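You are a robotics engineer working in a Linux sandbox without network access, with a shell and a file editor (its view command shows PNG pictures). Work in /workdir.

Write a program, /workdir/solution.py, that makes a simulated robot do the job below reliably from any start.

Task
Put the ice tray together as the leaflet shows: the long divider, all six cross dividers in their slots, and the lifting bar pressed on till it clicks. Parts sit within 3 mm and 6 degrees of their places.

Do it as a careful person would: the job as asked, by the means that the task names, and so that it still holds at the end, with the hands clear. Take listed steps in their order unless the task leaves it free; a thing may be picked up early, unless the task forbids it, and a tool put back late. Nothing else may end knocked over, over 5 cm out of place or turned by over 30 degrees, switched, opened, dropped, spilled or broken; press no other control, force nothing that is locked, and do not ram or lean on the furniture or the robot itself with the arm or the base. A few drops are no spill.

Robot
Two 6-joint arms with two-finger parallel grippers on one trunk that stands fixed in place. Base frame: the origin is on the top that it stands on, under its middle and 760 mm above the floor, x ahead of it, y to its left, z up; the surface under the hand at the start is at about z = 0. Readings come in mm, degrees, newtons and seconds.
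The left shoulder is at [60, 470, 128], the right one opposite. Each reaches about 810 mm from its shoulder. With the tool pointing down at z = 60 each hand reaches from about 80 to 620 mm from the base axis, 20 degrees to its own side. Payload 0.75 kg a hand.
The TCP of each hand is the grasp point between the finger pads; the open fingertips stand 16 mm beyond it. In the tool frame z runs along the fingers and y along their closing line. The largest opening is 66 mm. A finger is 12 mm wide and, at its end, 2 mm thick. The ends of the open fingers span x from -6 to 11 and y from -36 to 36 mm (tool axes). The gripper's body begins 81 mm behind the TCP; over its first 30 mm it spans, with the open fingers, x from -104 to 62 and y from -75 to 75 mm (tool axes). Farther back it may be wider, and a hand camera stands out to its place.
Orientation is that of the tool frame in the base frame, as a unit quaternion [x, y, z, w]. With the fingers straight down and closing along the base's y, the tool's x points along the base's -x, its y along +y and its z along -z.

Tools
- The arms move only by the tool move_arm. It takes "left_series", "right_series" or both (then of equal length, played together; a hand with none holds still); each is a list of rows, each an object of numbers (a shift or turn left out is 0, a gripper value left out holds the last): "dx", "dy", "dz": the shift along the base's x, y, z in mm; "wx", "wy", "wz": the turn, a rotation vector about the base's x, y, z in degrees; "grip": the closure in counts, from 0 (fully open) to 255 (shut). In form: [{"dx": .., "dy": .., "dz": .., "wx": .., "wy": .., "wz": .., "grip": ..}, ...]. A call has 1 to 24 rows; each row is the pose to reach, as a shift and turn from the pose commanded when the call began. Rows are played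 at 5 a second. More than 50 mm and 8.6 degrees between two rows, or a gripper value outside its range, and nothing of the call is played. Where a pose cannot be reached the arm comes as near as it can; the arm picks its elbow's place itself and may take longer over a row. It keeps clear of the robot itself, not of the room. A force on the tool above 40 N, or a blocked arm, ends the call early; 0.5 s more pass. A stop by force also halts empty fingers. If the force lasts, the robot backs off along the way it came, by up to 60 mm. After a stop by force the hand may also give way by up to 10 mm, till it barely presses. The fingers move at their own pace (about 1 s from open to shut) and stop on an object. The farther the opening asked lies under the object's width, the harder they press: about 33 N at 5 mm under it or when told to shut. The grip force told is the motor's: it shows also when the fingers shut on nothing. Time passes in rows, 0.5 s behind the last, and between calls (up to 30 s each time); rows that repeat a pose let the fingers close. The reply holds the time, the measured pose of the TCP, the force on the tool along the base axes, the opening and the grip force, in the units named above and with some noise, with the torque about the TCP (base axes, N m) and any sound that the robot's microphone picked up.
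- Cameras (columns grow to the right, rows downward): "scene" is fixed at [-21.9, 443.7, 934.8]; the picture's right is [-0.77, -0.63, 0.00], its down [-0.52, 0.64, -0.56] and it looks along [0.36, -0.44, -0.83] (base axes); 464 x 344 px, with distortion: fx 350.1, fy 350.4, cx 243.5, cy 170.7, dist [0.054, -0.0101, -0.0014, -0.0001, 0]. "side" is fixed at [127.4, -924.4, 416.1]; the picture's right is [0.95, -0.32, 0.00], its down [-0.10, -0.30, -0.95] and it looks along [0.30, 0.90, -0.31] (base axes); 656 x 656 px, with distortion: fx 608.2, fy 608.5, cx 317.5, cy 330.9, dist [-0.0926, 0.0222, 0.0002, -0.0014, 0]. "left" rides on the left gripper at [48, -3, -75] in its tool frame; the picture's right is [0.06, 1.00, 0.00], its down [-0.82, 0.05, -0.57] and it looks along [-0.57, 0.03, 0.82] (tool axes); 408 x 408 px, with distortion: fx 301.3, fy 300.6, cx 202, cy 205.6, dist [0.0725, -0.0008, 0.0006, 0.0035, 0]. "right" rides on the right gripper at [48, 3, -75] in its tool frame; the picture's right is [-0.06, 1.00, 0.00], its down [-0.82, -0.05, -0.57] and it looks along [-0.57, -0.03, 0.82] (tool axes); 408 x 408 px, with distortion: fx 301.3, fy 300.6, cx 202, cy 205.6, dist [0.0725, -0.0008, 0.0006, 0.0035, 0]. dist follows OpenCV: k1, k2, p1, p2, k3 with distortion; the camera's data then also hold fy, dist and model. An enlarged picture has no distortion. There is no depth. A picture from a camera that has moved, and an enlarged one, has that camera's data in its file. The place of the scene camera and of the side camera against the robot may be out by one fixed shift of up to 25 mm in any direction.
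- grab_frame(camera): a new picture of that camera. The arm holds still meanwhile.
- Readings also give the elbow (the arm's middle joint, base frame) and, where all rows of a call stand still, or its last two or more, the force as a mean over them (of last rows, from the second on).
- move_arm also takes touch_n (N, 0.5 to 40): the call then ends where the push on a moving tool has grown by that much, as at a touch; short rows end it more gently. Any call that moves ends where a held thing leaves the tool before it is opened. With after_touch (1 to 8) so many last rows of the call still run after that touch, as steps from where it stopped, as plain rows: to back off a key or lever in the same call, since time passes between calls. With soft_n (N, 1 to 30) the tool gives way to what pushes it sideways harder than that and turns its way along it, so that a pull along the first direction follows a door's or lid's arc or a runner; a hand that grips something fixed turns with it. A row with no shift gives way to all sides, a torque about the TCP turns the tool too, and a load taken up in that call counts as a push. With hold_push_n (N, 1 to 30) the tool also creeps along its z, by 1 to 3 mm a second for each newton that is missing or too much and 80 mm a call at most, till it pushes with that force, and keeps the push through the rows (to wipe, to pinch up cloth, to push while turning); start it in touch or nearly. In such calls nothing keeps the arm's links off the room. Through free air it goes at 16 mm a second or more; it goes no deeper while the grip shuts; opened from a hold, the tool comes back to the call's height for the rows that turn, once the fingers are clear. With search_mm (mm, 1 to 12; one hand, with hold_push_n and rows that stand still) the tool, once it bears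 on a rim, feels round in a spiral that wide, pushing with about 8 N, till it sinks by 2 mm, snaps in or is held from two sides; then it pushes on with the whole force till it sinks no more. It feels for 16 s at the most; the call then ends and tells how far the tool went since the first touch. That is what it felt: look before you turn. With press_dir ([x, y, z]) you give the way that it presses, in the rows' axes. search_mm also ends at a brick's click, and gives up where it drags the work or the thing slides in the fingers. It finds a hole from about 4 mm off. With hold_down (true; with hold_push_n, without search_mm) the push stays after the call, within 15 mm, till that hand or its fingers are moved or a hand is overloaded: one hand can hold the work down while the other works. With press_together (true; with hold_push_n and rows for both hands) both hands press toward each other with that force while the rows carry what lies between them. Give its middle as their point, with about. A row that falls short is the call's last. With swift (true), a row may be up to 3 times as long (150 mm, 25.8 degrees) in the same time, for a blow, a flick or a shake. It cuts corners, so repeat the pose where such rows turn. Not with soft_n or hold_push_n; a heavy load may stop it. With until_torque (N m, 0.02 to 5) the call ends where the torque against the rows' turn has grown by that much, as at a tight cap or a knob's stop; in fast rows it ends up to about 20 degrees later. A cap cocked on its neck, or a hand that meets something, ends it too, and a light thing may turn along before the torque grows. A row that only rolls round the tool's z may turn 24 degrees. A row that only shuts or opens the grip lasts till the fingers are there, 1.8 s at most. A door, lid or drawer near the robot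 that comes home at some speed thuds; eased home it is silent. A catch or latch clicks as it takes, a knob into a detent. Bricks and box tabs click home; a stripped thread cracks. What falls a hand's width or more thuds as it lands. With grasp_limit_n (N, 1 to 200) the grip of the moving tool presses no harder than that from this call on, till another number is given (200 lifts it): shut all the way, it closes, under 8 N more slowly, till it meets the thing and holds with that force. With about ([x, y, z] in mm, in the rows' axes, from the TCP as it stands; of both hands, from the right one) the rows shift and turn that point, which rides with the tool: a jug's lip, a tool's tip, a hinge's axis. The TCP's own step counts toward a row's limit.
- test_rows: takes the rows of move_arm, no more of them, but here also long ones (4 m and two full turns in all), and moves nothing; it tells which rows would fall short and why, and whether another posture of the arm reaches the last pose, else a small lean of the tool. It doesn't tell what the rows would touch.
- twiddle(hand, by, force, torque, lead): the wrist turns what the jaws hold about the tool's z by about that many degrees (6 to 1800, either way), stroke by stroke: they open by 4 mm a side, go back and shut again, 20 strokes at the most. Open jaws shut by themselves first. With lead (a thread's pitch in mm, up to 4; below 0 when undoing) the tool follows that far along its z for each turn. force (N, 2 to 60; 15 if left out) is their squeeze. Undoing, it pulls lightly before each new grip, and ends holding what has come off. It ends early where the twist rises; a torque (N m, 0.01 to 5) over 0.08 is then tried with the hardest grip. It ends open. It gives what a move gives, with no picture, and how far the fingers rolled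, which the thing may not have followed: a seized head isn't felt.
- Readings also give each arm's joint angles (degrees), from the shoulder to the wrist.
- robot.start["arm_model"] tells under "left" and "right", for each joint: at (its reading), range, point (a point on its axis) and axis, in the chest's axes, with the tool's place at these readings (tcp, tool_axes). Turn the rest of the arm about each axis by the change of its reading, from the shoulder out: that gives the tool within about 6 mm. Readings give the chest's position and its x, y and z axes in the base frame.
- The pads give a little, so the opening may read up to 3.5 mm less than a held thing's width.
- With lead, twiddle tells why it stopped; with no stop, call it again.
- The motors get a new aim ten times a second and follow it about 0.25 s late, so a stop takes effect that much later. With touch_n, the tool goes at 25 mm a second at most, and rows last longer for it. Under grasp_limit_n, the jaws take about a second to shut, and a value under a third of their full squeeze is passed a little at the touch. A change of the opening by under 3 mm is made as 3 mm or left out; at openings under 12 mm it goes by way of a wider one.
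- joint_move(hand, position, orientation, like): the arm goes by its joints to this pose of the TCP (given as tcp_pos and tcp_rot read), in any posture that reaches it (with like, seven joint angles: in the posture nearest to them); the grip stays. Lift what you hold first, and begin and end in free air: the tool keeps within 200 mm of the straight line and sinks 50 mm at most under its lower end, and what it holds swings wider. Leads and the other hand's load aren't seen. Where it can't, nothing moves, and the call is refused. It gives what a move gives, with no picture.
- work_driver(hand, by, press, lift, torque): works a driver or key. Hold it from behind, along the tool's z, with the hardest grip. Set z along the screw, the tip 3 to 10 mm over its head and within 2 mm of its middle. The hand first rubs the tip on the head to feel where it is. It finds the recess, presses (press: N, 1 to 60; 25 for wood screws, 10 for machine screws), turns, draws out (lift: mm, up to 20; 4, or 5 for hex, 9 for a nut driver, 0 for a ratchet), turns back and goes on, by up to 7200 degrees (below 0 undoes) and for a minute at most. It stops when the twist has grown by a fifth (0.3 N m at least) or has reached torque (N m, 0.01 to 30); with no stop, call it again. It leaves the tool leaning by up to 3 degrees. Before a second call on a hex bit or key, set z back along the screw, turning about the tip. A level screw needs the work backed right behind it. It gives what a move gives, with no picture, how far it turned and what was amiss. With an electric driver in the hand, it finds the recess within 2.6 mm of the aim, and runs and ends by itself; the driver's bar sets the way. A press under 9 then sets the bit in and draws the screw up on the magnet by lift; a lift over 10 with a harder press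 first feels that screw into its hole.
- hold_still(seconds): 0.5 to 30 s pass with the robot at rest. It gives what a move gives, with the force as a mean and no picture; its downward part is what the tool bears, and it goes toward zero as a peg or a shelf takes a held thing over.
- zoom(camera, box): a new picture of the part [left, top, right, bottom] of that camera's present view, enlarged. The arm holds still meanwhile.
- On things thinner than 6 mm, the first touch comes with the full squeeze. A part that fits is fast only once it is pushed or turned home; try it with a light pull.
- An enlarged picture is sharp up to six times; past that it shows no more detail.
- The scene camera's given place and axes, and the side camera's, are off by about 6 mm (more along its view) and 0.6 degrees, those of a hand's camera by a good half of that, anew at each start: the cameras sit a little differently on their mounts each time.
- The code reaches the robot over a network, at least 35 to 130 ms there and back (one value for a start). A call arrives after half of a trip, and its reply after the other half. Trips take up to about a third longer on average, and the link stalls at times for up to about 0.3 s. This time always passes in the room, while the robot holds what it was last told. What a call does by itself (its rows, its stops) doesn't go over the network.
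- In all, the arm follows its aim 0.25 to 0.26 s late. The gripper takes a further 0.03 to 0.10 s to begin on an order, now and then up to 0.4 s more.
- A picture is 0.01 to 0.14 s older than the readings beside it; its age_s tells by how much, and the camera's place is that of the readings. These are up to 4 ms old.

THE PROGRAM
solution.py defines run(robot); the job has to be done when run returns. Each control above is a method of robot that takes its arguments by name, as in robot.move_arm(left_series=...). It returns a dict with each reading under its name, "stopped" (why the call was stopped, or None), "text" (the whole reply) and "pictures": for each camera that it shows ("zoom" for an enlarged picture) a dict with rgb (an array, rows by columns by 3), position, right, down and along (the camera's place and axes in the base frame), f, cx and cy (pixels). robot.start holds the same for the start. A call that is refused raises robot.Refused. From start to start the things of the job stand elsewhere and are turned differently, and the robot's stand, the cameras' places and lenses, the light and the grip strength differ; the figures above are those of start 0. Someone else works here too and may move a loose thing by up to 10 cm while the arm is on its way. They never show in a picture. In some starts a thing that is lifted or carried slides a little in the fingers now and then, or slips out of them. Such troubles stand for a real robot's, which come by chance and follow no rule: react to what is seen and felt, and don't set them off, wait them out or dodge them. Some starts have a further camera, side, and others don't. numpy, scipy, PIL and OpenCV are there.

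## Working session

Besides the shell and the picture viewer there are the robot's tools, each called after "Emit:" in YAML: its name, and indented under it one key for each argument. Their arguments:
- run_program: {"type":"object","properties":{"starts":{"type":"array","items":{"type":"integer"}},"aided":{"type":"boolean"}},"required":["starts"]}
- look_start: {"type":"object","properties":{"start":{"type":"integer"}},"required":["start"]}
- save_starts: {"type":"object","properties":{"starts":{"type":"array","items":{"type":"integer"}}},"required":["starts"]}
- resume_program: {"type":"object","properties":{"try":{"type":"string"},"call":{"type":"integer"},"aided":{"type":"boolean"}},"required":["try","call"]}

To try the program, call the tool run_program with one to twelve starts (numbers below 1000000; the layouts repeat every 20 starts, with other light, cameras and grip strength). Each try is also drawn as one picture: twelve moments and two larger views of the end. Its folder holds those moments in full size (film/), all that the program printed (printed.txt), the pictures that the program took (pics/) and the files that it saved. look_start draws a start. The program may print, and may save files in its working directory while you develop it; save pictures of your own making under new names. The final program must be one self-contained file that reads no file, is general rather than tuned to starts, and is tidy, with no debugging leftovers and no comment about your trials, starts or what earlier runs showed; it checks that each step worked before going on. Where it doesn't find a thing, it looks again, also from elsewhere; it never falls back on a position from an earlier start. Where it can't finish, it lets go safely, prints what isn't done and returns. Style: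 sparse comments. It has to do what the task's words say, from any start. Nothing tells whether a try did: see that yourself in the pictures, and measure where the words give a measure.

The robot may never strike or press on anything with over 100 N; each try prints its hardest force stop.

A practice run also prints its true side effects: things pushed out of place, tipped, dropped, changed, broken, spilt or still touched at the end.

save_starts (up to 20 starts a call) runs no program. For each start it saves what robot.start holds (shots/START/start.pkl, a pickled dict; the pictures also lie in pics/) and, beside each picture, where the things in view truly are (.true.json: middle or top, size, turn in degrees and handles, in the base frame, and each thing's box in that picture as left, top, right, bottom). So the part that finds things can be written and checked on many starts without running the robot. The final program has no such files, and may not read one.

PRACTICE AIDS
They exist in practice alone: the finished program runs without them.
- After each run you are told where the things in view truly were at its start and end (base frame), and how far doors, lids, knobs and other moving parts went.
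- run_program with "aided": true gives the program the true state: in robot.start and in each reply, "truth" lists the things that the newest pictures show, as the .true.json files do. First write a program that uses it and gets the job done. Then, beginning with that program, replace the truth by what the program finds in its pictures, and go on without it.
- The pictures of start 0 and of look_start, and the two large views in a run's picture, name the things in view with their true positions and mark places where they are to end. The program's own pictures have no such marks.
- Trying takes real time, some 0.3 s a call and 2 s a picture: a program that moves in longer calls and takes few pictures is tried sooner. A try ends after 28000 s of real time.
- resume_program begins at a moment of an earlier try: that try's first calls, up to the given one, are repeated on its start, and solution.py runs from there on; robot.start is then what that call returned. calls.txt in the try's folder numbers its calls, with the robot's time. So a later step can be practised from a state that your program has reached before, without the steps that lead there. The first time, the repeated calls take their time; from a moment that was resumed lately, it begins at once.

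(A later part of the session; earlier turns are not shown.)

Emit:
run_program:
  starts: [44,45,46,47]

```text
start 44: the program ran to its end; ended at 1656 s after 894 calls; force stops 1, the hardest at 42 N; side effects: none; picture: runs/023_start44/film.png
truly, at the start (base frame, mm): ice tray middle [331.0, -7.0, 18.0], turned -59.0 degrees; long divider middle [331.0, -294.0, 31.0], turned -89.0 degrees; cross divider middle [308.0, 355.0, 34.0], turned 0.0 degrees; cross divider middle [308.0, 317.0, 34.0], turned 0.0 degrees; cross divider middle [308.0, 279.0, 34.0], turned 0.0 degrees; cross divider middle [308.0, 241.0, 34.0], turned 0.0 degrees; cross divider middle [308.0, 203.0, 34.0], turned 0.0 degrees; cross divider middle [308.0, 165.0, 34.0], turned 0.0 degrees; lifting bar middle [271.0, -295.0, 34.0], turned -89.0 degrees; nutcracker lever middle [667.0, 412.0, 200.0], turned to 100.0 degrees (shut 0.0, open 100.0); crisper box middle [475.0, 556.0, 86.0], turned -90.0 degrees; divider rack middle [308.0, 260.0, 11.0], turned -90.0 degrees; nutcracker middle [527.0, 412.0, 29.0], turned -90.0 degrees; drying board middle [301.0, -294.0, 11.0], turned -89.0 degrees; coffee mill crank middle [650.0, -14.0, 237.0], turned to 0.0 degrees (shut 0.0, open 360.0); ice tray leaflet middle [634.0, -233.0, 133.0], turned -97.0 degrees
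truly, at the end (base frame, mm): ice tray middle [241.0, 37.0, 18.0], turned -23.0 degrees; long divider middle [241.0, 37.0, 25.0], turned 157.0 degrees; cross divider middle [163.0, 70.0, 28.0], turned 66.0 degrees; cross divider middle [194.0, 56.0, 28.0], turned 66.0 degrees; cross divider middle [225.0, 43.0, 28.0], turned 67.0 degrees; cross divider middle [256.0, 30.0, 28.0], turned 67.0 degrees; cross divider middle [288.0, 16.0, 28.0], turned -113.0 degrees; cross divider middle [319.0, 3.0, 28.0], turned -114.0 degrees; lifting bar middle [370.0, -178.0, 35.0], turned 90.0 degrees; drying board middle [359.0, -175.0, 30.0], turned 90.0 degrees; divider rack middle [308.0, 259.0, 11.0], turned -90.0 degrees; ice tray leaflet middle [634.0, -233.0, 133.0], turned -97.0 degrees; coffee mill crank middle [650.0, -14.0, 237.0], turned to 0.0 degrees (shut 0.0, open 360.0)
truly, parts that move: nutcracker lever turns from 0 (shut) to 100 (open) degrees: 100 at the start, 100 to 100 on the way, 100 at the end; coffee mill crank turns from 0 (shut) to 360 (open) degrees: 0 at the start, 0 to 0 on the way, 0 at the end
Trying again: the right arm was stopped (injected drop).
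Trying again: the right arm was stopped (stopped in row 1 (right hand): the force on the tool passed its limit at 42 N (the readings are from after the stop); the commanded pose is now the measured one).
Trying again: the right hand did not get the grip it meant.
Trying again: the right hand did not get the grip it meant.
Trying again: the left arm was stopped (injected drop).
Trying again: the left arm was stopped (stopped in row 3 (left hand): the held thing left the tool; the commanded pose is now the measured one).
Trying again: the left arm was stopped (injected drop).
Trying again: the left arm was stopped (stopped in row 10 (left hand): the held thing left the tool; the commanded pose is now the measured one).
Trying again: the right hand did not get the grip it meant.
Trying again: the right hand did not get the grip it meant.
Trying again: the right hand did not get the grip it meant.
Trying again: the lifting bar is not where it was.
Trying again: the lifting bar is not where it was.
Trying again: the lifting bar is not where it was.
Trying again: the lifting bar is not where it was.
Could not assemble the tray: the lifting bar is not where it was.
Not done: lifting bar.

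start 45: the program ran to its end; ended at 951 s after 576 calls; force stops 0; side effects: none; picture: runs/023_start45/film.png
truly, at the start (base frame, mm): ice tray middle [339.0, -9.0, 18.0], turned -135.0 degrees; long divider middle [338.0, -310.0, 31.0], turned -90.0 degrees; cross divider middle [308.0, 355.0, 34.0], turned 0.0 degrees; cross divider middle [308.0, 317.0, 34.0], turned 0.0 degrees; cross divider middle [308.0, 279.0, 34.0], turned 0.0 degrees; cross divider middle [308.0, 241.0, 34.0], turned 0.0 degrees; cross divider middle [308.0, 203.0, 34.0], turned 0.0 degrees; cross divider middle [308.0, 165.0, 34.0], turned 0.0 degrees; lifting bar middle [278.0, -310.0, 34.0], turned -90.0 degrees; divider rack middle [308.0, 260.0, 11.0], turned -90.0 degrees; coffee mill crank middle [650.0, -14.0, 237.0], turned to 0.0 degrees (shut 0.0, open 360.0); drying board middle [308.0, -310.0, 11.0], turned -90.0 degrees; ice tray leaflet middle [631.0, -353.0, 133.0], turned -87.0 degrees
truly, at the end (base frame, mm): ice tray middle [333.0, -13.0, 18.0], turned -135.0 degrees; long divider middle [333.0, -12.0, 25.0], turned 45.0 degrees; cross divider middle [393.0, 48.0, 28.0], turned 135.0 degrees; cross divider middle [369.0, 24.0, 28.0], turned 135.0 degrees; cross divider middle [345.0, 0.0, 28.0], turned -45.0 degrees; cross divider middle [321.0, -25.0, 28.0], turned -45.0 degrees; cross divider middle [297.0, -49.0, 28.0], turned 135.0 degrees; cross divider middle [273.0, -73.0, 28.0], turned -45.0 degrees; lifting bar middle [333.0, -12.0, 50.0], turned -135.0 degrees; divider rack middle [308.0, 262.0, 11.0], turned -90.0 degrees; drying board middle [307.0, -310.0, 11.0], turned -90.0 degrees; ice tray leaflet middle [631.0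, -353.0, 133.0], turned -87.0 degrees; nutcracker middle [527.0, 412.0, 29.0], turned -90.0 degrees; nutcracker lever middle [667.0, 412.0, 200.0], turned to 100.0 degrees (shut 0.0, open 100.0); coffee mill crank middle [650.0, -14.0, 237.0], turned to 0.0 degrees (shut 0.0, open 360.0); crisper box middle [475.0, 556.0, 86.0], turned -90.0 degrees
truly, parts that move: coffee mill crank turns from 0 (shut) to 360 (open) degrees: 0 at the start, 0 to 0 on the way, 0 at the end; nutcracker lever turns from 0 (shut) to 100 (open) degrees: 100 at the start, 100 to 100 on the way, 100 at the end
Trying again: the right arm was stopped (injected drop).
Trying again: the left arm was stopped (injected drop).
Trying again: the left arm was stopped (injected drop).
Trying again: the right arm was stopped (injected drop).
The ice tray is assembled.

start 46: the program ran to its end; ended at 991 s after 604 calls; force stops 0; side effects: none; picture: runs/023_start46/film.png
truly, at the start (base frame, mm): ice tray middle [342.0, 77.0, 18.0], turned 161.0 degrees; long divider middle [338.0, -260.0, 31.0], turned -90.0 degrees; cross divider middle [308.0, 405.0, 34.0], turned 0.0 degrees; cross divider middle [308.0, 367.0, 34.0], turned 0.0 degrees; cross divider middle [308.0, 329.0, 34.0], turned 0.0 degrees; cross divider middle [308.0, 291.0, 34.0], turned 0.0 degrees; cross divider middle [308.0, 253.0, 34.0], turned 0.0 degrees; cross divider middle [308.0, 215.0, 34.0], turned 0.0 degrees; lifting bar middle [278.0, -260.0, 34.0], turned -90.0 degrees; divider rack middle [308.0, 310.0, 11.0], turned -90.0 degrees; drying board middle [308.0, -260.0, 11.0], turned -90.0 degrees; coffee mill crank middle [650.0, 36.0, 237.0], turned to 0.0 degrees (shut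 0.0, open 360.0); nutcracker lever middle [667.0, 462.0, 200.0], turned to 100.0 degrees (shut 0.0, open 100.0); crisper box middle [475.0, 606.0, 86.0], turned -90.0 degrees; nutcracker middle [527.0, 462.0, 29.0], turned -90.0 degrees; ice tray leaflet middle [656.0, -203.0, 133.0], turned -87.0 degrees
truly, at the end (base frame, mm): ice tray middle [341.0, 77.0, 18.0], turned 160.0 degrees; long divider middle [341.0, 78.0, 25.0], turned 160.0 degrees; cross divider middle [261.0, 107.0, 28.0], turned 70.0 degrees; cross divider middle [293.0, 95.0, 28.0], turned 70.0 degrees; cross divider middle [325.0, 84.0, 28.0], turned 70.0 degrees; cross divider middle [357.0, 72.0, 28.0], turned -110.0 degrees; cross divider middle [389.0, 60.0, 28.0], turned -110.0 degrees; cross divider middle [421.0, 49.0, 28.0], turned -110.0 degrees; lifting bar middle [341.0, 78.0, 50.0], turned -20.0 degrees; divider rack middle [308.0, 313.0, 11.0], turned -90.0 degrees; drying board middle [308.0, -260.0, 11.0], turned -90.0 degrees; ice tray leaflet middle [656.0, -203.0, 133.0], turned -87.0 degrees; coffee mill crank middle [650.0, 36.0, 237.0], turned to 0.0 degrees (shut 0.0, open 360.0); crisper box middle [475.0, 606.0, 86.0], turned -90.0 degrees; nutcracker middle [527.0, 462.0, 29.0], turned -90.0 degrees; nutcracker lever middle [667.0, 462.0, 200.0], turned to 100.0 degrees (shut 0.0, open 100.0)
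truly, parts that move: coffee mill crank turns from 0 (shut) to 360 (open) degrees: 0 at the start, 0 to 0 on the way, 0 at the end; nutcracker lever turns from 0 (shut) to 100 (open) degrees: 100 at the start, 100 to 100 on the way, 100 at the end
Trying again: the right arm was stopped (injected drop).
Trying again: the left arm was stopped (injected drop).
Trying again: the left arm was stopped (injected drop).
Trying again: the right arm was stopped (injected drop).
The ice tray is assembled.

start 47: the program ran to its end; ended at 911 s after 581 calls; force stops 0; side effects: none; picture: runs/023_start47/film.png
truly, at the start (base frame, mm): ice tray middle [341.0, -30.0, 18.0], turned -37.0 degrees; long divider middle [330.0, -294.0, 31.0], turned -90.0 degrees; cross divider middle [283.0, 320.0, 34.0], turned 4.0 degrees; cross divider middle [286.0, 282.0, 34.0], turned 4.0 degrees; cross divider middle [289.0, 244.0, 34.0], turned 4.0 degrees; cross divider middle [292.0, 207.0, 34.0], turned 4.0 degrees; cross divider middle [295.0, 169.0, 34.0], turned 4.0 degrees; cross divider middle [298.0, 131.0, 34.0], turned 4.0 degrees; lifting bar middle [270.0, -294.0, 34.0], turned -90.0 degrees; divider rack middle [290.0, 225.0, 11.0], turned -86.0 degrees; drying board middle [300.0, -294.0, 11.0], turned -90.0 degrees; coffee mill crank middle [650.0, -14.0, 237.0], turned to 0.0 degrees (shut 0.0, open 360.0); nutcracker lever middle [667.0, 412.0, 200.0], turned to 100.0 degrees (shut 0.0, open 100.0); nutcracker middle [527.0, 412.0, 29.0], turned -90.0 degrees
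truly, at the end (base frame, mm): ice tray middle [347.0, -37.0, 18.0], turned -37.0 degrees; long divider middle [346.0, -36.0, 25.0], turned 143.0 degrees; cross divider middle [415.0, -88.0, 28.0], turned 53.0 degrees; cross divider middle [387.0, -67.0, 28.0], turned 53.0 degrees; cross divider middle [360.0, -47.0, 28.0], turned -127.0 degrees; cross divider middle [333.0, -27.0, 28.0], turned -127.0 degrees; cross divider middle [306.0, -6.0, 28.0], turned -127.0 degrees; cross divider middle [278.0, 14.0, 28.0], turned -127.0 degrees; lifting bar middle [346.0, -36.0, 50.0], turned -37.0 degrees; divider rack middle [290.0, 224.0, 11.0], turned -85.0 degrees; drying board middle [302.0, -294.0, 11.0], turned -90.0 degrees; ice tray leaflet middle [634.0, -318.0, 133.0], turned -82.0 degrees; coffee mill crank middle [650.0, -14.0, 237.0], turned to 0.0 degrees (shut 0.0, open 360.0); nutcracker middle [527.0, 412.0, 29.0], turned -90.0 degrees; nutcracker lever middle [667.0, 412.0, 200.0], turned to 100.0 degrees (shut 0.0, open 100.0); crisper box middle [475.0, 556.0, 86.0], turned -90.0 degrees
truly, parts that move: coffee mill crank turns from 0 (shut) to 360 (open) degrees: 0 at the start, 0 to 0 on the way, 0 at the end; nutcracker lever turns from 0 (shut) to 100 (open) degrees: 100 at the start, 100 to 100 on the way, 100 at the end
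Trying again: the right arm was stopped (injected drop).
Trying again: the left arm was stopped (injected drop).
Trying again: the left arm was stopped (injected drop).
Trying again: the right arm was stopped (injected drop).
The ice tray is assembled.
```

```bash
cd /workdir/runs; grep -v " m[0-9][0-9][0-9] \|seated\|> withdraw\|> recover\| error \|> release" 023_start44/log.txt | sed 's/np.float64//g; s/array//g' | cut -c1-175 | awk '/INJECT/{p=1} p' | grep -v "cross divider [2-6]" | head -120
```

```text
[ 55  79.8] INJECT drop at [ 326.1 -260.7  126.3]
[ 56  83.6] STOPPED move_arm injected drop
[ 56  83.6] TROUBLE the right arm was stopped (injected drop)
[ 61  89.2] > locate long divider
[ 68 104.6] inspect [(0.27), (0.3), (0.33)] (([ 336.4, -298.4,   38. ]), ([-0.1,  0.2, 10. ]))
[ 73 120.9] inspect [(0.57), (0.48), (0.73), (0.54), (0.74)] (([ 321.2, -274.3,   11.8]), ([-10. ,  -0.4,  -0. ]))
[ 73 120.9] > pick long divider
[ 73 120.9] grasp ('right', 1, ([ 37.2, -14.5,  17. ]), -1.9, ([ 46.,   9., 121.,  -3.,  50., -48.])) ('right', 1, ([ 30.8, -14.5,  17. ]), -1.9, ([ 46.,   8., 122.,  -3.,  49
[ 79 141.5] FORCE right [-4.5 -1.4 19.9] [ 301.1 -233.1   39.8]
[ 80 142.5] FORCE right [-5.8 -4.6 16. ] [ 300.7 -232.5   39.4]
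[ 82 144.6] FORCE right [-3.6 -0.8 17.9] [ 300.9 -232.1   39.3]
[ 83 145.6] FORCE right [-6.  -4.  18.2] [ 300.8 -232.1   39.1]
[ 85 147.7] FORCE right [-8.8 -4.5 17.2] [ 299.4 -230.7   39. ]
[ 86 148.7] FORCE right [-9.  -2.7 32.2] [ 299.7 -230.5   38.6]
[ 87 149.7] FORCE right [-8.1 -3.  37.1] [ 299.8 -230.3   38.5]
[ 88 150.5] STOPPED move_arm stopped in row 1 (right hand): the force on the tool passed its limit at 42 N (the readings are from after the stop); the commanded pose is now th
[ 88 150.5] TROUBLE the right arm was stopped (stopped in row 1 (right hand): the force on the tool passed its limit at 42 N (the readings are from after the stop); the comman
[ 93 157.5] > locate long divider
[100 173.6] inspect [(0.26), (0.3), (0.26)] (([ 335.7, -296.4,   25.9]), ([1.1, 0.2, 9.9]))
[105 188.2] inspect [(0.67), (0.53), (0.85), (0.67), (0.86)] (([ 322.3, -272.7,   11.9]), ([-10. ,  -0.2,  -0.3]))
[105 188.2] > pick long divider
[105 188.2] grasp ('right', 1, ([-30.8, -14.5,  17. ]), -1.9, ([ 37.,   3., 129.,  -5.,  47., -55.])) ('right', 1, ([-37.2, -14.5,  17. ]), -1.9, ([ 36.,   2., 130.,  -4.,  46
[121 220.1] FORCE right [-3.  -1.4 17.8] [ 293.7 -300.8   28.1]
[121 220.1] at grasp [ 0.2 -0.3 -1.9  0.2 -0.1 -0.1]
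[122 221.6] FORCE right [ 2.2 -0.3 19.6] [ 297.4 -299.9   28.1]
[123 222.6] FORCE right [ 1.7 -0.4 20.9] [ 297.4 -299.9   28. ]
[123 222.6] gap 15.6 34 32.9
[123 222.6] TROUBLE the right hand did not get the grip it meant
[128 230.2] > locate long divider
[135 245.7] inspect [(0.26), (0.3), (0.29)] (([ 294.6, -297.8,   29.4]), ([ 1.7, -0.2,  9.8]))
[140 261.5] inspect [(0.54), (0.48), (0.52), (0.49), (0.69)] (([ 278.1, -307.1,   12.7]), ([-10. ,   0.6,  -0.5]))
[140 261.5] > pick long divider
[140 261.5] grasp ('right', 1, ([ 37.2, -14.5,  17. ]), -1.4, ([ 49.,  -1., 133.,  -6.,  44., -38.])) ('right', 1, ([ 30.8, -14.5,  17. ]), -1.4, ([ 48.,  -1., 134.,  -6.,  44
[158 298.6] FORCE right [-3.2 -3.6 22.2] [ 263.4 -264.7   31.7]
[158 298.6] at grasp [-1.3 -1.  -5.7  0.5 -0.7 -0.4]
[159 304.2] FORCE right [-1.  -1.1 20.4] [ 263.8 -264.3   31.1]
[160 305.3] FORCE right [-2.1 -1.1 20.7] [ 263.8 -264.3   31. ]
[160 305.3] gap 62.7 34 32.6
[160 305.3] TROUBLE the right hand did not get the grip it meant
[163 310.7] > locate long divider
[165 317.0] SOUND heard: thud
[170 328.1] inspect [(0.01), (0.01), (0.02)] (([ 296.1, -298.9,   37.9]), ([-0.1,  0.4, 10. ]))
[175 347.6] inspect [(0.51), (0.55), (0.87), (0.53), (0.86)] (([ 395.3, -444.8,    1.9]), ([-8.9, -4.5, -0.2]))
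[175 347.6] > pick long divider
[175 347.6] grasp ('right', 1, ([-37.2, -14.5,  17. ]), 2.6, ([ -1.,  10., 122.,  -2.,  47.,  60.])) ('right', 1, ([ 30.8, -14.5,  17. ]), 2.7, ([ 10.,   6., 128.,  -2.,  45.,
[187 373.5] at grasp [-0.1 -0.8  1.   0.   0.2  0.1]
[189 375.8] gap 32.7 34 32.9
[192 378.7] in hand [-0.1 -0.8 -0.1 -0.   0.2  0.2]
[192 378.7] > hand_over long divider
[195 388.0] in hand [0.1 2.5 0.  0.3 0.2 4.2]
[210 409.5] at grasp [ 0.7 -2.7  2.4  0.5 -0.3  0.1]
[212 411.6] gap 2.3 3.0 33.1
[217 420.0] in hand [-0.4 -0.2  1.9 -0.6 -0.3  0.2]
[217 420.0] > insert long divider
[238 449.4] > pick cross divider 1
[238 449.4] grasp ('left', 0, ([16. , -0. , 41.7]), 13.4, ([ 52.,  15., 105.,  -2.,  63.,  48.])) ('left', 0, ([-16. ,   0. ,  41.7]), 13.4, ([  49.,   19.,   99.,   -3.,   65
[255 476.1] at grasp [ 0.1 -1.2 -0.1  0.3 -0.1 -0.1]
[257 478.2] gap 1.9 3.0 33.1
[260 481.1] in hand [ 0.5 -0.1  0.3 -0.4 -0.2  0.1]
[260 481.1] > insert cross divider 1
[282 514.0] grasp ('left', 0, ([16. , -0. , 41.7]), 13.4, ([ 49.,  10., 112.,  -3.,  60.,  45.])) ('left', 0, ([-16. ,   0. ,  41.7]), 13.4, ([  45.,   14.,  107.,   -3.,   62
[296 535.6] at grasp [-0.1 -1.9 -0.9  0.3  0.1 -0.4]
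[298 537.7] gap 1.9 3.0 33.5
[301 540.6] in hand [-0.  -0.2 -0.2 -0.4  0.1  0.2]
[331 580.3] grasp ('left', 0, ([16. , -0. , 41.7]), 13.4, ([ 44.,   6., 118.,  -3.,  59.,  41.])) ('left', 0, ([-16. ,   0. ,  41.7]), 13.4, ([  41.,   10.,  113.,   -3.,   60
[349 605.9] at grasp [-0.7 -0.3 -1.3 -0.1  0.2  0.1]
[351 608.0] gap 2.3 3.0 32.7
[354 610.9] in hand [ 0.5 -0.1  0.6 -0.3 -0.   0.2]
[354 610.9] INJECT drop at [290.2 238.1 136.6]
[355 614.7] STOPPED move_arm injected drop
[355 614.7] TROUBLE the left arm was stopped (injected drop)
[367 638.6] inspect [(0.08), (0.09), (0.1)] (([317.4, 237.9,  31.8]), ([-0.3, -0.4, 10. ]))
[372 654.5] inspect [(0.5), (0.8), (0.54), (0.81), (0.56)] (([309.7, 191.2,  23.3]), ([ 7.7, -6.4,  0.1]))
[372 654.5] grasp ('left', 1, ([-36.2,  14.5,  23.9]), 3.1, ([ 54.,  18., 104.,  -3.,  61., -80.])) ('left', 1, ([29.8, 14.5, 23.9]), 3.4, ([ 44.,  16., 106.,  -3.,  60., -89.
[382 675.2] at grasp [-0.2 -0.1 -1.2  0.1  0.1 -0.2]
[384 678.0] gap 46.4 47.7 31.4
[386 680.7] STOPPED move_arm stopped in row 3 (left hand): the held thing left the tool; the commanded pose is now the measured one
[386 680.7] TROUBLE the left arm was stopped (stopped in row 3 (left hand): the held thing left the tool; the commanded pose is now the measured one)
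[400 708.3] inspect [(0.08), (0.09), (0.08)] (([316.4, 237.1,  22. ]), ([ 0.5,  0.1, 10. ]))
[405 723.8] inspect [(0.58), (0.75), (0.53), (0.76), (0.53)] (([298.6, 198.8,  23.4]), ([ 6.9, -7.2,  0. ]))
[405 723.8] grasp ('left', 1, ([36.2, 14.5, 23.9]), 3.7, ([ 44.,  15., 109.,  -3.,  60.,  84.])) ('left', 1, ([-29.8,  14.5,  23.9]), 3.6, ([ 54.,  15., 108.,  -3.,  60.,  93.
[419 749.4] at grasp [-0.4 -0.4 -0.2 -0.  -0.1  0.1]
[421 752.3] gap 46.7 47.7 33.2
[424 755.3] in hand [-0.9  0.3  0.2 -0.4  0.1 -0.4]
[426 759.2] in hand [-1.   0.5  0.2 -0.4  0.1 -0.7]
[438 775.1] at grasp [-0.3 -2.1  0.5  0.2 -0.  -0.1]
[440 777.2] gap 1.9 3.0 32.5
[444 784.6] in hand [-0.1  0.   0.4  0.2 -0.2 -0.1]
[464 813.9] grasp ('left', 0, ([16. , -0. , 41.7]), 13.4, ([ 39.,   2., 124.,  -3.,  57.,  36.])) ('left', 0, ([-16. ,   0. ,  41.7]), 13.4, ([  36.,    6.,  118.,   -3.,   59
[478 836.7] at grasp [ 1.4 -1.2 -0.7 -0.   0.1  0.1]
[480 838.8] gap 1.9 3.0 33.1
[483 841.8] in hand [-1.2 -0.1 -0.1 -0.1  0.   0.2]
[483 841.8] INJECT drop at [288.2 272.2 142.9]
[484 845.5] STOPPED move_arm injected drop
[484 845.5] TROUBLE the left arm was stopped (injected drop)
[497 871.1] inspect [(0.1), (0.09), (0.1)] (([309.3, 276.3,  43.1]), ([-0.2,  0.5, 10. ]))
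[502 886.9] inspect [(0.57), (0.46), (0.82), (0.53), (0.82)] (([255.9, 262.2,  16.9]), ([ -0.8, -10. ,   0.2]))
[502 886.9] grasp ('left', 1, ([-36.2, -14.5,  23.9]), 5.4, ([ 55.,  -2., 133., -26.,  41.,  64.])) ('left', 1, ([-29.8, -14.5,  23.9]), 5.4, ([  56.,   -2.,  134.,  -26.,   4
[514 907.1] at grasp [-0.6  0.5 -0.4  0.3  0.1 -0.1]
[516 909.7] gap 46.7 47.7 32.5
[519 912.7] in hand [ 0.8  0.1  0.2  0.  -0.1  0.1]
[520 916.5] STOPPED move_arm stopped in row 10 (left hand): the held thing left the tool; the commanded pose is now the measured one
[520 916.5] TROUBLE the left arm was stopped (stopped in row 10 (left hand): the held thing left the tool; the commanded pose is now the measured one)
[533 943.5] inspect [(0.03), (0.04), (0.08)] (([235.4,  31.3,  46.3]), ([2.1, 0.5, 9.8]))
[538 957.1] inspect [(0.32), (0.63), (0.87), (0.62), (0.83)] (([327.2,  92.7,   1.7]), ([-0.5,  9.7,  2.3]))
[538 957.1] grasp ('left', 1, ([ 36.2, -14.5,  23.9]), 1.5, ([ 54.,  37.,  76., -11.,  81.,  55.])) ('left', 1, ([ 29.8, -14.5,  23.9]), 1.5, ([  54.,   36.,   78.,  -11.,   8
[551 979.6] at grasp [ 0.6 -0.8 -1.   0.1 -0.3  0.4]
[553 982.4] gap 46.7 47.7 33.0
[556 985.4] in hand [ 0.1 -0.6  0.1  0.4  0.2  0.3]
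[559 993.6] in hand [ 0.2 -0.4  0.1  0.1  0.2  0.5]
[581 1019.9] at grasp [-0.1  1.1  3.8 -0.2 -0.   0. ]
[583 1022.0] gap 2.3 3.0 32.9
[587 1030.1] in hand [-0.1 -0.1  4.7 -0.  -0.4 -0.2]
[613 1067.8] grasp ('left', 0, ([-16. ,   0. ,  41.7]), 13.4, ([  31.,    3.,  123.,   -3.,   58., -153.])) ('left', 0, ([16. , -0. , 41.7]), 13.4, ([ 34.,  -2., 128.,  -3.,  
[625 1089.7] at grasp [ 0.6 -0.9 -1.   0.1  0.2  0.2]
[627 1091.7] gap 1.9 3.0 32.9
[630 1094.7] in hand [ 1.   0.1  0.1  0.2 -0.2  0.3]
[655 1128.7] grasp ('left', 0, ([-16. ,   0. ,  41.7]), 17.5, ([  24.,   -1.,  127.,   -3.,   57., -160.])) ('left', 0, ([16. , -0. , 41.7]), 17.5, ([ 27.,  -6., 133.,  -2.,  
[665 1144.4] at grasp [ 1.1  0.4 -1.1  0.1  0.1  0.1]
[667 1146.5] gap 1.9 3.0 32.9
```

View /workdir/runs/023_start44/film.png

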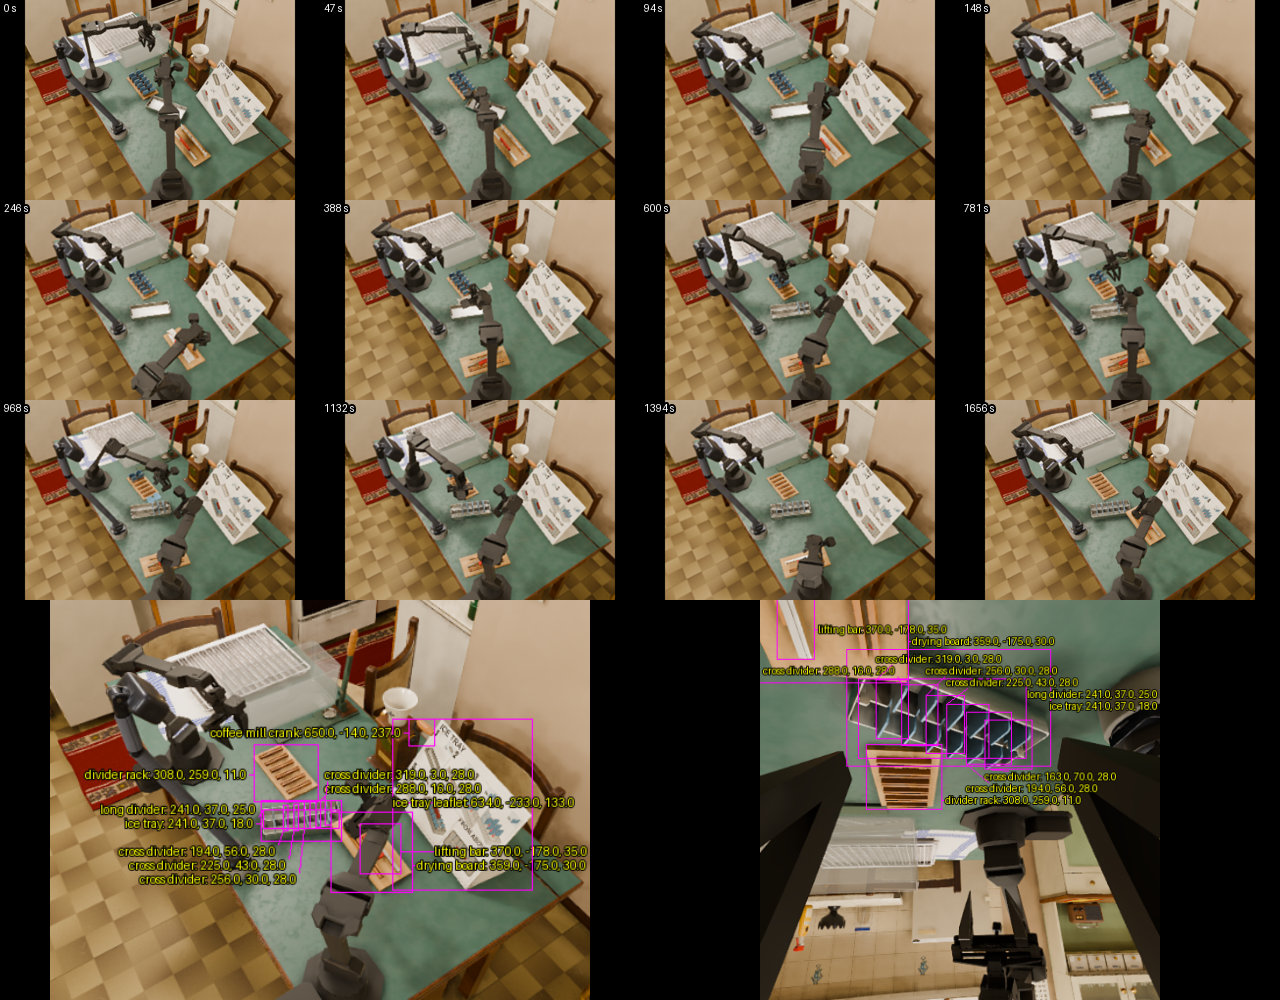

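```bash
cd /workdir/runs; awk '/> locate lifting/{p=1} p' 023_start44/log.txt | grep -v "F lifting\|seated\|> withdraw\|> recover\| error \|> release\|L tray" | sed 's/np.float64//g; s/array//g' | cut -c1-150 | head -60; for s in 45 46 47; do grep "INJECT\|inspect\|grasp (\|FORCE" 023_start$s/log.txt | grep -v "13.4\|17.5" | sed 's/np.float64//g; s/array//g' | cut -c1-120 | head -24; done
```

```text
[693 1183.8] > locate lifting bar
[696 1194.1] m418 R board    q=0.03 d=[ 1.  -3.1 -1.2 -0.3 -0.2 -0.1] s=[3.7 3.4 2.  0.4 0.4 0.8] t=0.6
[696 1194.1] m419 R board    Wq=0.08 d=[  8.  -31.4  -2.3  -0.4  -0.3  -5.7] s=[3.7 3.4 2.  0.4 0.4 0.8] t=1.1
[698 1199.1] m420 R board    q=-0.00 d=[-3.   0.6  0.9  0.1  0.3 -0.3] s=[4.1 3.9 2.4 0.5 0.5 0.9] t=0.3
[698 1199.1] m421 R board    Wq=-0.00 d=[-4.4  1.3  0.5  0.1  0.1  0.4] s=[4.1 3.9 2.4 0.5 0.5 0.9] t=0.4
[700 1204.7] m422 R board    q=0.03 d=[ 0.3 -2.4  1.7 -0.2 -0.2 -0.3] s=[4.3 4.3 3.  0.7 0.6 1. ] t=0.5
[700 1204.7] m423 R board    Wq=0.05 d=[12.7  3.4  2.   0.5  0.  -4.2] s=[4.3 4.3 3.  0.7 0.6 1. ] t=0.8
[700 1204.7] inspect [(0.01), (0.03), (0.01), (0.04), (0.03)] (([ 356.9, -125.3,   28.4]), ([ 2.4, -8.9, -3.8]))
[702 1213.4] m429 R tray     q=0.85 d=[ 2.9  1.1  3.8  0.1 -0.3  0.3] s=[6.3 5.3 5.5 0.8 0.6 0.7] t=1.1
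[705 1221.5] m430 R tray     q=0.93 d=[-2.6 -1.7  2.7 -0.6 -0.3 -0.1] s=[3.5 2.7 3.3 0.5 0.3 0.5] t=0.5
[705 1221.5] inspect [(0.06), (0.05), (0.06), (0.07), (0.04)] (([ 325.8, -116. ,   23.8]), ([ 9.5, -2.8, -1.4]))
[708 1232.1] m436 R board    q=0.03 d=[-2.1  0.2  0.8  0.   0.2 -0.1] s=[3.7 3.9 2.5 0.4 0.4 0.9] t=0.6
[708 1232.1] m437 R board    Wq=0.10 d=[  6.3 -29.9  -2.9  -0.5  -0.2  -6.1] s=[3.7 3.9 2.5 0.4 0.4 0.9] t=1.0
[710 1236.8] m438 R board    q=0.05 d=[ 1.9  2.6 -2.2  0.2 -0.7  0.9] s=[4.8 3.9 3.1 0.5 0.6 1. ] t=0.7
[710 1236.8] m439 R board    Wq=0.16 d=[  7.  -34.   -6.6  -1.    0.5  -8.2] s=[4.8 3.9 3.1 0.5 0.6 1. ] t=1.1
[712 1243.6] m440 R board    q=0.09 d=[  2.3 -19.3 -12.6  -2.1  -0.7   0.7] s=[4.2 5.4 3.8 0.7 0.5 1.1] t=0.7
[712 1243.6] m441 R board    Wq=0.13 d=[ 11.1 -29.1  -9.5  -1.8  -0.7  -2.4] s=[4.2 5.4 3.8 0.7 0.5 1.1] t=1.0
[712 1243.6] inspect [(0.48), (0.49), (0.69), (0.51), (0.54)] (([ 136.8, -301.3,   20.1]), ([-1. , -8.9,  4.5]))
[712 1243.6] > pick lifting bar
[712 1243.6] grasp ('right', 2, ([-61.2, -13. ,   5. ]), 8.0, ([ 63.,   3., 132., -15.,  69.,  75.])) ('right', 1, ([-37.2, -13. ,  18. ]), 16.7, ([ 6
[715 1256.6] m447 R board    q=0.07 d=[ 7.9 -6.5 -5.5 -0.4 -0.9 -0.6] s=[5.6 4.4 3.1 0.6 0.8 1.2] t=0.9
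[715 1256.6] m448 R board    Wq=0.15 d=[  0.2 -38.    0.3  -0.5   0.4 -11. ] s=[5.6 4.4 3.1 0.6 0.8 1.2] t=1.4
[715 1256.6] m449 R lifting  q=0.97 d=[-0.3 -0.2 -4.9 -2.5 -1.3 -2.2] s=[4.  4.  4.4 3.1 1.7 1.2] t=0.2
[718 1262.8] m450 R board    q=0.06 d=[ 3.5  0.9 -0.8  0.3 -0.3 -0.9] s=[3.7 3.  2.5 0.4 0.6 1.2] t=0.8
[718 1262.8] m451 R board    Wq=0.16 d=[ 10.7 -33.7  -8.   -1.4  -0.8 -11.6] s=[3.7 3.  2.5 0.4 0.6 1.2] t=1.2
[718 1262.8] m452 R lifting  q=0.98 d=[ 0.6  0.2 -0.7 -0.8 -0.1 -0.5] s=[0.9 3.  0.9 0.6 0.2 0.4] t=0.2
[722 1268.5] m453 R board    q=0.05 d=[ 4.1  8.4  3.4  0.4  0.5 -1.2] s=[3.6 3.  2.3 0.4 0.6 1.2] t=0.7
[722 1268.5] m454 R board    Wq=0.15 d=[  4.7 -35.2  -6.4  -0.7  -0.2 -11. ] s=[3.6 3.  2.3 0.4 0.6 1.2] t=1.3
[722 1268.5] m455 R lifting  q=0.98 d=[ 0.3  0.6 -0.2 -0.4 -0.1 -0.2] s=[0.6 2.4 0.4 0.3 0.1 0.2] t=0.2
[725 1274.3] at grasp [-0.8  0.8 -0.7 -0.3  0.2  0.1]
[727 1281.0] gap 16.0 10 32.9
[727 1281.0] TROUBLE the right hand did not get the grip it meant
[728 1282.2] FORCE right [ 0.4 -1.4 18.3] [ 200.2 -301.4   30.9]
[732 1291.0] > locate lifting bar
[735 1298.0] m457 R board    q=0.07 d=[ -6.1 -14.6  -6.6  -1.4   0.6   0.2] s=[6.9 5.1 3.2 0.5 0.9 1.3] t=0.6
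[735 1298.0] m458 R board    Wq=0.10 d=[  3.  -27.8  -4.3  -0.7  -0.3  -5.1] s=[6.9 5.1 3.2 0.5 0.9 1.3] t=1.0
[737 1302.2] m459 R board    q=0.08 d=[ -1.  -14.5  -9.4  -2.1   0.2   0.3] s=[6.3 5.1 3.5 0.7 0.8 1.3] t=0.8
[737 1302.2] m460 R board    Wq=0.13 d=[  7.4 -28.9  -8.1  -3.4   2.3  -4. ] s=[6.3 5.1 3.5 0.7 0.8 1.3] t=1.0
[739 1309.1] m461 R board    q=0.07 d=[  5.4 -22.4 -14.2  -2.3  -1.    0.8] s=[5.3 6.4 4.5 1.  0.7 1.4] t=0.7
[739 1309.1] m462 R board    Wq=0.11 d=[ 16.1 -31.9 -12.3  -3.1  -1.7  -1. ] s=[5.3 6.4 4.5 1.  0.7 1.4] t=1.0
[739 1309.1] inspect [(0.34), (0.5), (0.56), (0.45), (0.58)] (([ 141.3, -288.5,   24.4]), ([-2.5, -9.6, -1.5]))
[739 1309.1] > pick lifting bar
[739 1309.1] grasp ('right', 3, ([-81.2, -13. ,   5. ]), 7.6, ([ 41., -15., 148.,   7.,  41.,  48.])) ('right', 1, ([-37.2, -13. ,  18. ]), 16.7, ([ 5
[744 1326.0] m468 R board    q=0.05 d=[  8.1 -27.5 -17.   -3.9  -1.7  -0.2] s=[5.6 5.9 5.1 1.  0.8 1.4] t=1.0
[744 1326.0] m469 R board    Wq=0.07 d=[ 22.  -29.1 -15.9  -2.2  -2.  -12.9] s=[5.6 5.9 5.1 1.  0.8 1.4] t=1.6
[744 1326.0] m470 R lifting  q=0.96 d=[ 3.5  3.2  4.8  1.6 -0.3 -1.1] s=[5.  3.8 5.5 3.1 1.8 1.3] t=0.2
[746 1331.4] m471 R board    q=0.03 d=[ 0.8  0.8 -0.6 -0.2 -0.  -0.3] s=[3.7 3.4 3.  0.6 0.5 1.4] t=0.9
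[746 1331.4] m472 R board    Wq=0.10 d=[  9.5 -24.8  -5.   -0.9  -0.3   1.3] s=[3.7 3.4 3.  0.6 0.5 1.4] t=1.4
[746 1331.4] m473 R lifting  q=0.92 d=[ 0.6 -0.1 -0.4 -0.8 -0.  -0.7] s=[1.2 2.7 1.1 0.7 0.3 0.7] t=0.2
[748 1335.0] m474 R board    q=0.04 d=[ 1.3  0.4 -0.2 -0.5 -0.1 -0. ] s=[3.6 3.3 2.6 0.5 0.4 1.3] t=0.7
[748 1335.0] m475 R board    Wq=0.08 d=[  0.3 -25.   -5.4  -0.7  -0.4  -0.5] s=[3.6 3.3 2.6 0.5 0.4 1.3] t=1.1
[748 1335.0] m476 R lifting  q=0.90 d=[ 0.7 -0.3  0.1 -0.8 -0.1 -0.6] s=[0.8 2.2 0.4 0.6 0.2 0.4] t=0.2
[751 1340.4] at grasp [-0.4 -0.1 -0.6  0.4 -0.   0. ]
[753 1347.1] gap 12.5 10 33.2
[753 1347.1] TROUBLE the right hand did not get the grip it meant
[758 1357.0] > locate lifting bar
[761 1363.9] m478 R board    q=0.07 d=[ -4.  -14.7  -9.   -1.4  -0.    0.2] s=[7.7 5.4 3.3 0.5 0.9 1.5] t=0.7
[761 1363.9] m479 R board    Wq=0.10 d=[  7.9 -30.8  -4.9  -1.2   0.2  -6.1] s=[7.7 5.4 3.3 0.5 0.9 1.5] t=0.9
[763 1368.1] m480 R board    q=0.07 d=[ -3.1 -14.8  -9.6  -2.    0.1   0.6] s=[7.  5.4 3.7 0.7 0.9 1.5] t=0.8
[763 1368.1] m481 R board    Wq=0.11 d=[  6.1 -33.7  -9.3  -3.5   2.4  -3.1] s=[7.  5.4 3.7 0.7 0.9 1.5] t=1.3
[ 41  59.6] grasp ('right', 0, ([-3.2,  0. , 33. ]), 8.8, ([ 30.,   4., 123.,   2.,  54., -61.])) ('right', 0, ([ 3.2,  
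[ 60  86.1] INJECT drop at [ 330.3 -278.7  133.3]
[ 73 110.3] inspect [(0.6), (0.58), (0.44)] (([ 337.5, -306.8,    8.1]), ([-0.1, -2. ,  9.8]))
[ 73 110.3] grasp ('right', 0, ([ 3.2,  0. , 33. ]), 5.3, ([ 22.,   0., 129.,  16.,  47., 102.])) ('right', 0, ([-3.2,  
[178 266.2] INJECT drop at [267.3 136.8 143.6]
[191 295.5] inspect [(0.03), (0.02), (0.03), (0.06), (0.04)] (([314.4, -68. ,  26.2]), ([ 8.9,  2.6, -3.8]))
[195 308.5] inspect [(0.04), (0.03), (0.04), (0.04), (0.06)] (([366.7, -31.5,  26.3]), ([-4. , -8.6, -3.2]))
[204 333.7] inspect [(0.91), (0.52), (0.79), (0.65), (0.63)] (([269.4, 131.1,  -0.3]), ([-0.,  0., 10.]))
[204 333.7] grasp ('left', 0, ([-16. ,   0. ,  41.7]), 17.9, ([  56.,   18.,  102.,    3.,   61., -146.])) ('left', 0, (
[296 466.4] INJECT drop at [271.3  23.8 139.9]
[310 499.4] inspect [(0.15), (0.26), (0.25)] (([274.6,   2.1,  37.8]), ([0.7, 1.1, 9.9]))
[314 515.3] inspect [(0.78), (0.25), (0.23), (0.27), (0.22)] (([279.6,   4.5,  36.4]), ([-0.1,  0.4, 10. ]))
[314 515.3] grasp ('right', 0, ([-16. ,   0. ,  41.7]), 6.2, ([ 64.,  36.,  65.,  -0.,  82., -54.])) ('left', 0, ([16. ,
[445 721.8] grasp ('right', 0, ([ 3.2,  0. , 35. ]), 13.8, ([ 37.,  -5., 133.,   0.,  52., -54.])) ('right', 0, ([-3.2, 
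[460 747.5] INJECT drop at [ 261.7 -115.   141.7]
[473 775.1] inspect [(0.55), (0.61), (0.89), (0.51), (0.87)] (([ 281.1, -139.4,    6.3]), ([-3.6,  9.3,  0.3]))
[473 775.1] grasp ('right', 1, ([ 37.2, -13. ,  18. ]), 6.1, ([54., 24., 98.,  3., 58., 31.])) ('right', 1, ([-30.8, -13
[537 880.5] FORCE left [-0.1  3.2 19. ] [263.5 -21.9  67.6]
[538 881.5] FORCE left [ 0.1  4.2 22.6] [263.5 -22.   67.4]
[539 882.6] FORCE left [-1.2  5.6 25. ] [263.8 -23.1  67.2]
[540 883.6] FORCE left [-2.9  6.7 28.4] [264.3 -24.2  66.1]
[ 41  55.8] grasp ('right', 0, ([-3.2,  0. , 33. ]), 8.8, ([ 38.,   8., 118.,  -1.,  50., -53.])) ('right', 0, ([ 3.2,  
[ 59  79.1] INJECT drop at [281.1 -50.7 125.4]
[ 75 115.3] inspect [(0.69), (0.45), (0.69), (0.48), (0.67)] (([276. , -64.9,   2.9]), ([-5.8, -8. ,  1.5]))
[ 75 115.3] grasp ('right', 1, ([-30.8, -14.5,  17. ]), 3.8, ([ 59.,  30.,  87.,  -3.,  69., -86.])) ('right', 1, ([-37.
[228 340.1] INJECT drop at [318.1 267.2 145.4]
[241 368.2] inspect [(0.11), (0.11), (0.12)] (([302.6, 295. ,  33.6]), ([ 0.1, -0.3, 10. ]))
[246 381.4] inspect [(0.47), (0.73), (0.53), (0.74), (0.53)] (([365.9, 275.5,  16.1]), ([-1. , -9.9,  0.2]))
[246 381.4] grasp ('left', 1, ([-29.8,  14.5,  23.9]), 5.4, ([ 30.,  20., 103.,  13.,  74.,  24.])) ('left', 1, ([36.2, 
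[396 603.5] INJECT drop at [255.9 234.6 140.2]
[411 638.1] inspect [(0.32), (0.65), (0.94), (0.63), (0.92)] (([266.3, 172.8,   0.7]), ([-6.3, -7.7, -0. ]))
[411 638.1] grasp ('left', 1, ([-36.2, -14.5,  23.9]), 2.2, ([ 56.,  20., 105.,   3.,  55.,  20.])) ('left', 1, ([-29.8,
[478 754.3] inspect [(0.51), (0.37), (0.41), (0.43), (0.25)] (([ 272.1, -258.1,   13.2]), ([-0.1,  0.1, 10. ]))
[484 773.6] inspect [(0.49), (0.33), (0.37), (0.42), (0.29)] (([ 270.4, -260.5,   14. ]), ([-0.1,  0.1, 10. ]))
[492 795.4] inspect [(0.55), (0.34), (0.45), (0.34), (0.27)] (([ 269.9, -260.8,   13.9]), ([-0.1, -0.1, 10. ]))
[492 795.4] grasp ('right', 0, ([ 3.2,  0. , 35. ]), 14.1, ([ 46.,  -1., 128.,  -1.,  50., -44.])) ('right', 0, ([-3.2, 
[507 820.1] INJECT drop at [265.7 -73.5 139. ]
[522 853.9] inspect [(0.72), (0.53), (0.45), (0.36), (0.39)] (([276.7, -86.9,   5.7]), ([-0.6,  0.3, 10. ]))
[522 853.9] grasp ('right', 0, ([-3.2,  0. , 35. ]), 17.6, ([ 63.,  23.,  94.,  -5.,  60., 103.])) ('right', 0, ([ 3.2, 
[568 925.4] FORCE right [-0.1 -2.6 18. ] [265.2  36.9  67.1]
[569 926.4] FORCE right [-0.8 -3.1 21.2] [265.3  37.2  67. ]
[570 927.3] FORCE right [-1.3 -4.8 24.2] [265.8  38.2  66.9]
[571 928.3] FORCE right [-1.8 -4.6 26.6] [266.2  39.9  65.7]
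[ 46  67.9] grasp ('right', 0, ([-3.2,  0. , 33. ]), 8.8, ([ 33.,   5., 121.,   2.,  55., -57.])) ('right', 0, ([ 3.2,  
[ 63  90.5] INJECT drop at [ 288.3 -144.7  131.1]
[ 78 123.7] inspect [(0.57), (0.59), (0.85), (0.58), (0.85)] (([ 297.4, -139.2,    5.3]), ([-4.8,  8.8, -0.3]))
[ 78 123.7] grasp ('right', 1, ([ 37.2, -14.5,  17. ]), 6.0, ([55., 26., 94.,  0., 61., 27.])) ('right', 1, ([ 30.8, -14
[160 238.7] INJECT drop at [103.4  -5.5 137.9]
[174 268.2] inspect [(0.77), (0.81), (0.82)] (([108.2, -32.4,  26.6]), ([ 0.8, -1.2,  9.9]))
[174 268.2] grasp ('right', 0, ([-16. ,   0. ,  41.7]), 12.0, ([ 80.,  13., 105.,   8.,  56., -24.])) ('right', 0, ([16.
[345 492.2] INJECT drop at [231.   17.3 140.4]
[358 518.0] inspect [(0.75), (0.79), (0.79)] (([232.2,  -6.5,  23. ]), ([ 0.6, -2.9,  9.6]))
[358 518.0] grasp ('right', 0, ([16. , -0. , 41.7]), 9.9, ([ 63.,  19.,  98.,  15.,  50., -37.])) ('right', 0, ([-16. , 
[441 656.4] inspect [(0.7), (0.42), (0.46), (0.48), (0.42)] (([ 276.5, -294.4,   13.8]), ([-0.1,  0. , 10. ]))
[441 656.4] grasp ('right', 0, ([ 3.2,  0. , 35. ]), 14.1, ([ 39.,  -4., 131.,   1.,  54., -51.])) ('right', 0, ([-3.2, 
[458 683.3] INJECT drop at [ 255.5 -251.   136.2]
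[472 713.0] inspect [(0.51), (0.9), (0.54), (0.88), (0.38)] (([ 168.7, -286.1,    5.8]), ([8.5, 5.2, 0.1]))
[472 713.0] grasp ('right', 1, ([37.2, 13. , 18. ]), 5.8, ([ 65.,  -4., 139.,   1.,  46., -57.])) ('right', 1, ([30.8, 1
[543 841.3] FORCE left [-0.5  4.7 19.1] [178.5 -16.2  62.8]
[544 842.3] FORCE left [-0.4  6.3 23.6] [178.6 -16.7  62.6]
[545 843.3] FORCE left [-1.2  5.6 27.3] [179.  -17.7  61.4]
```

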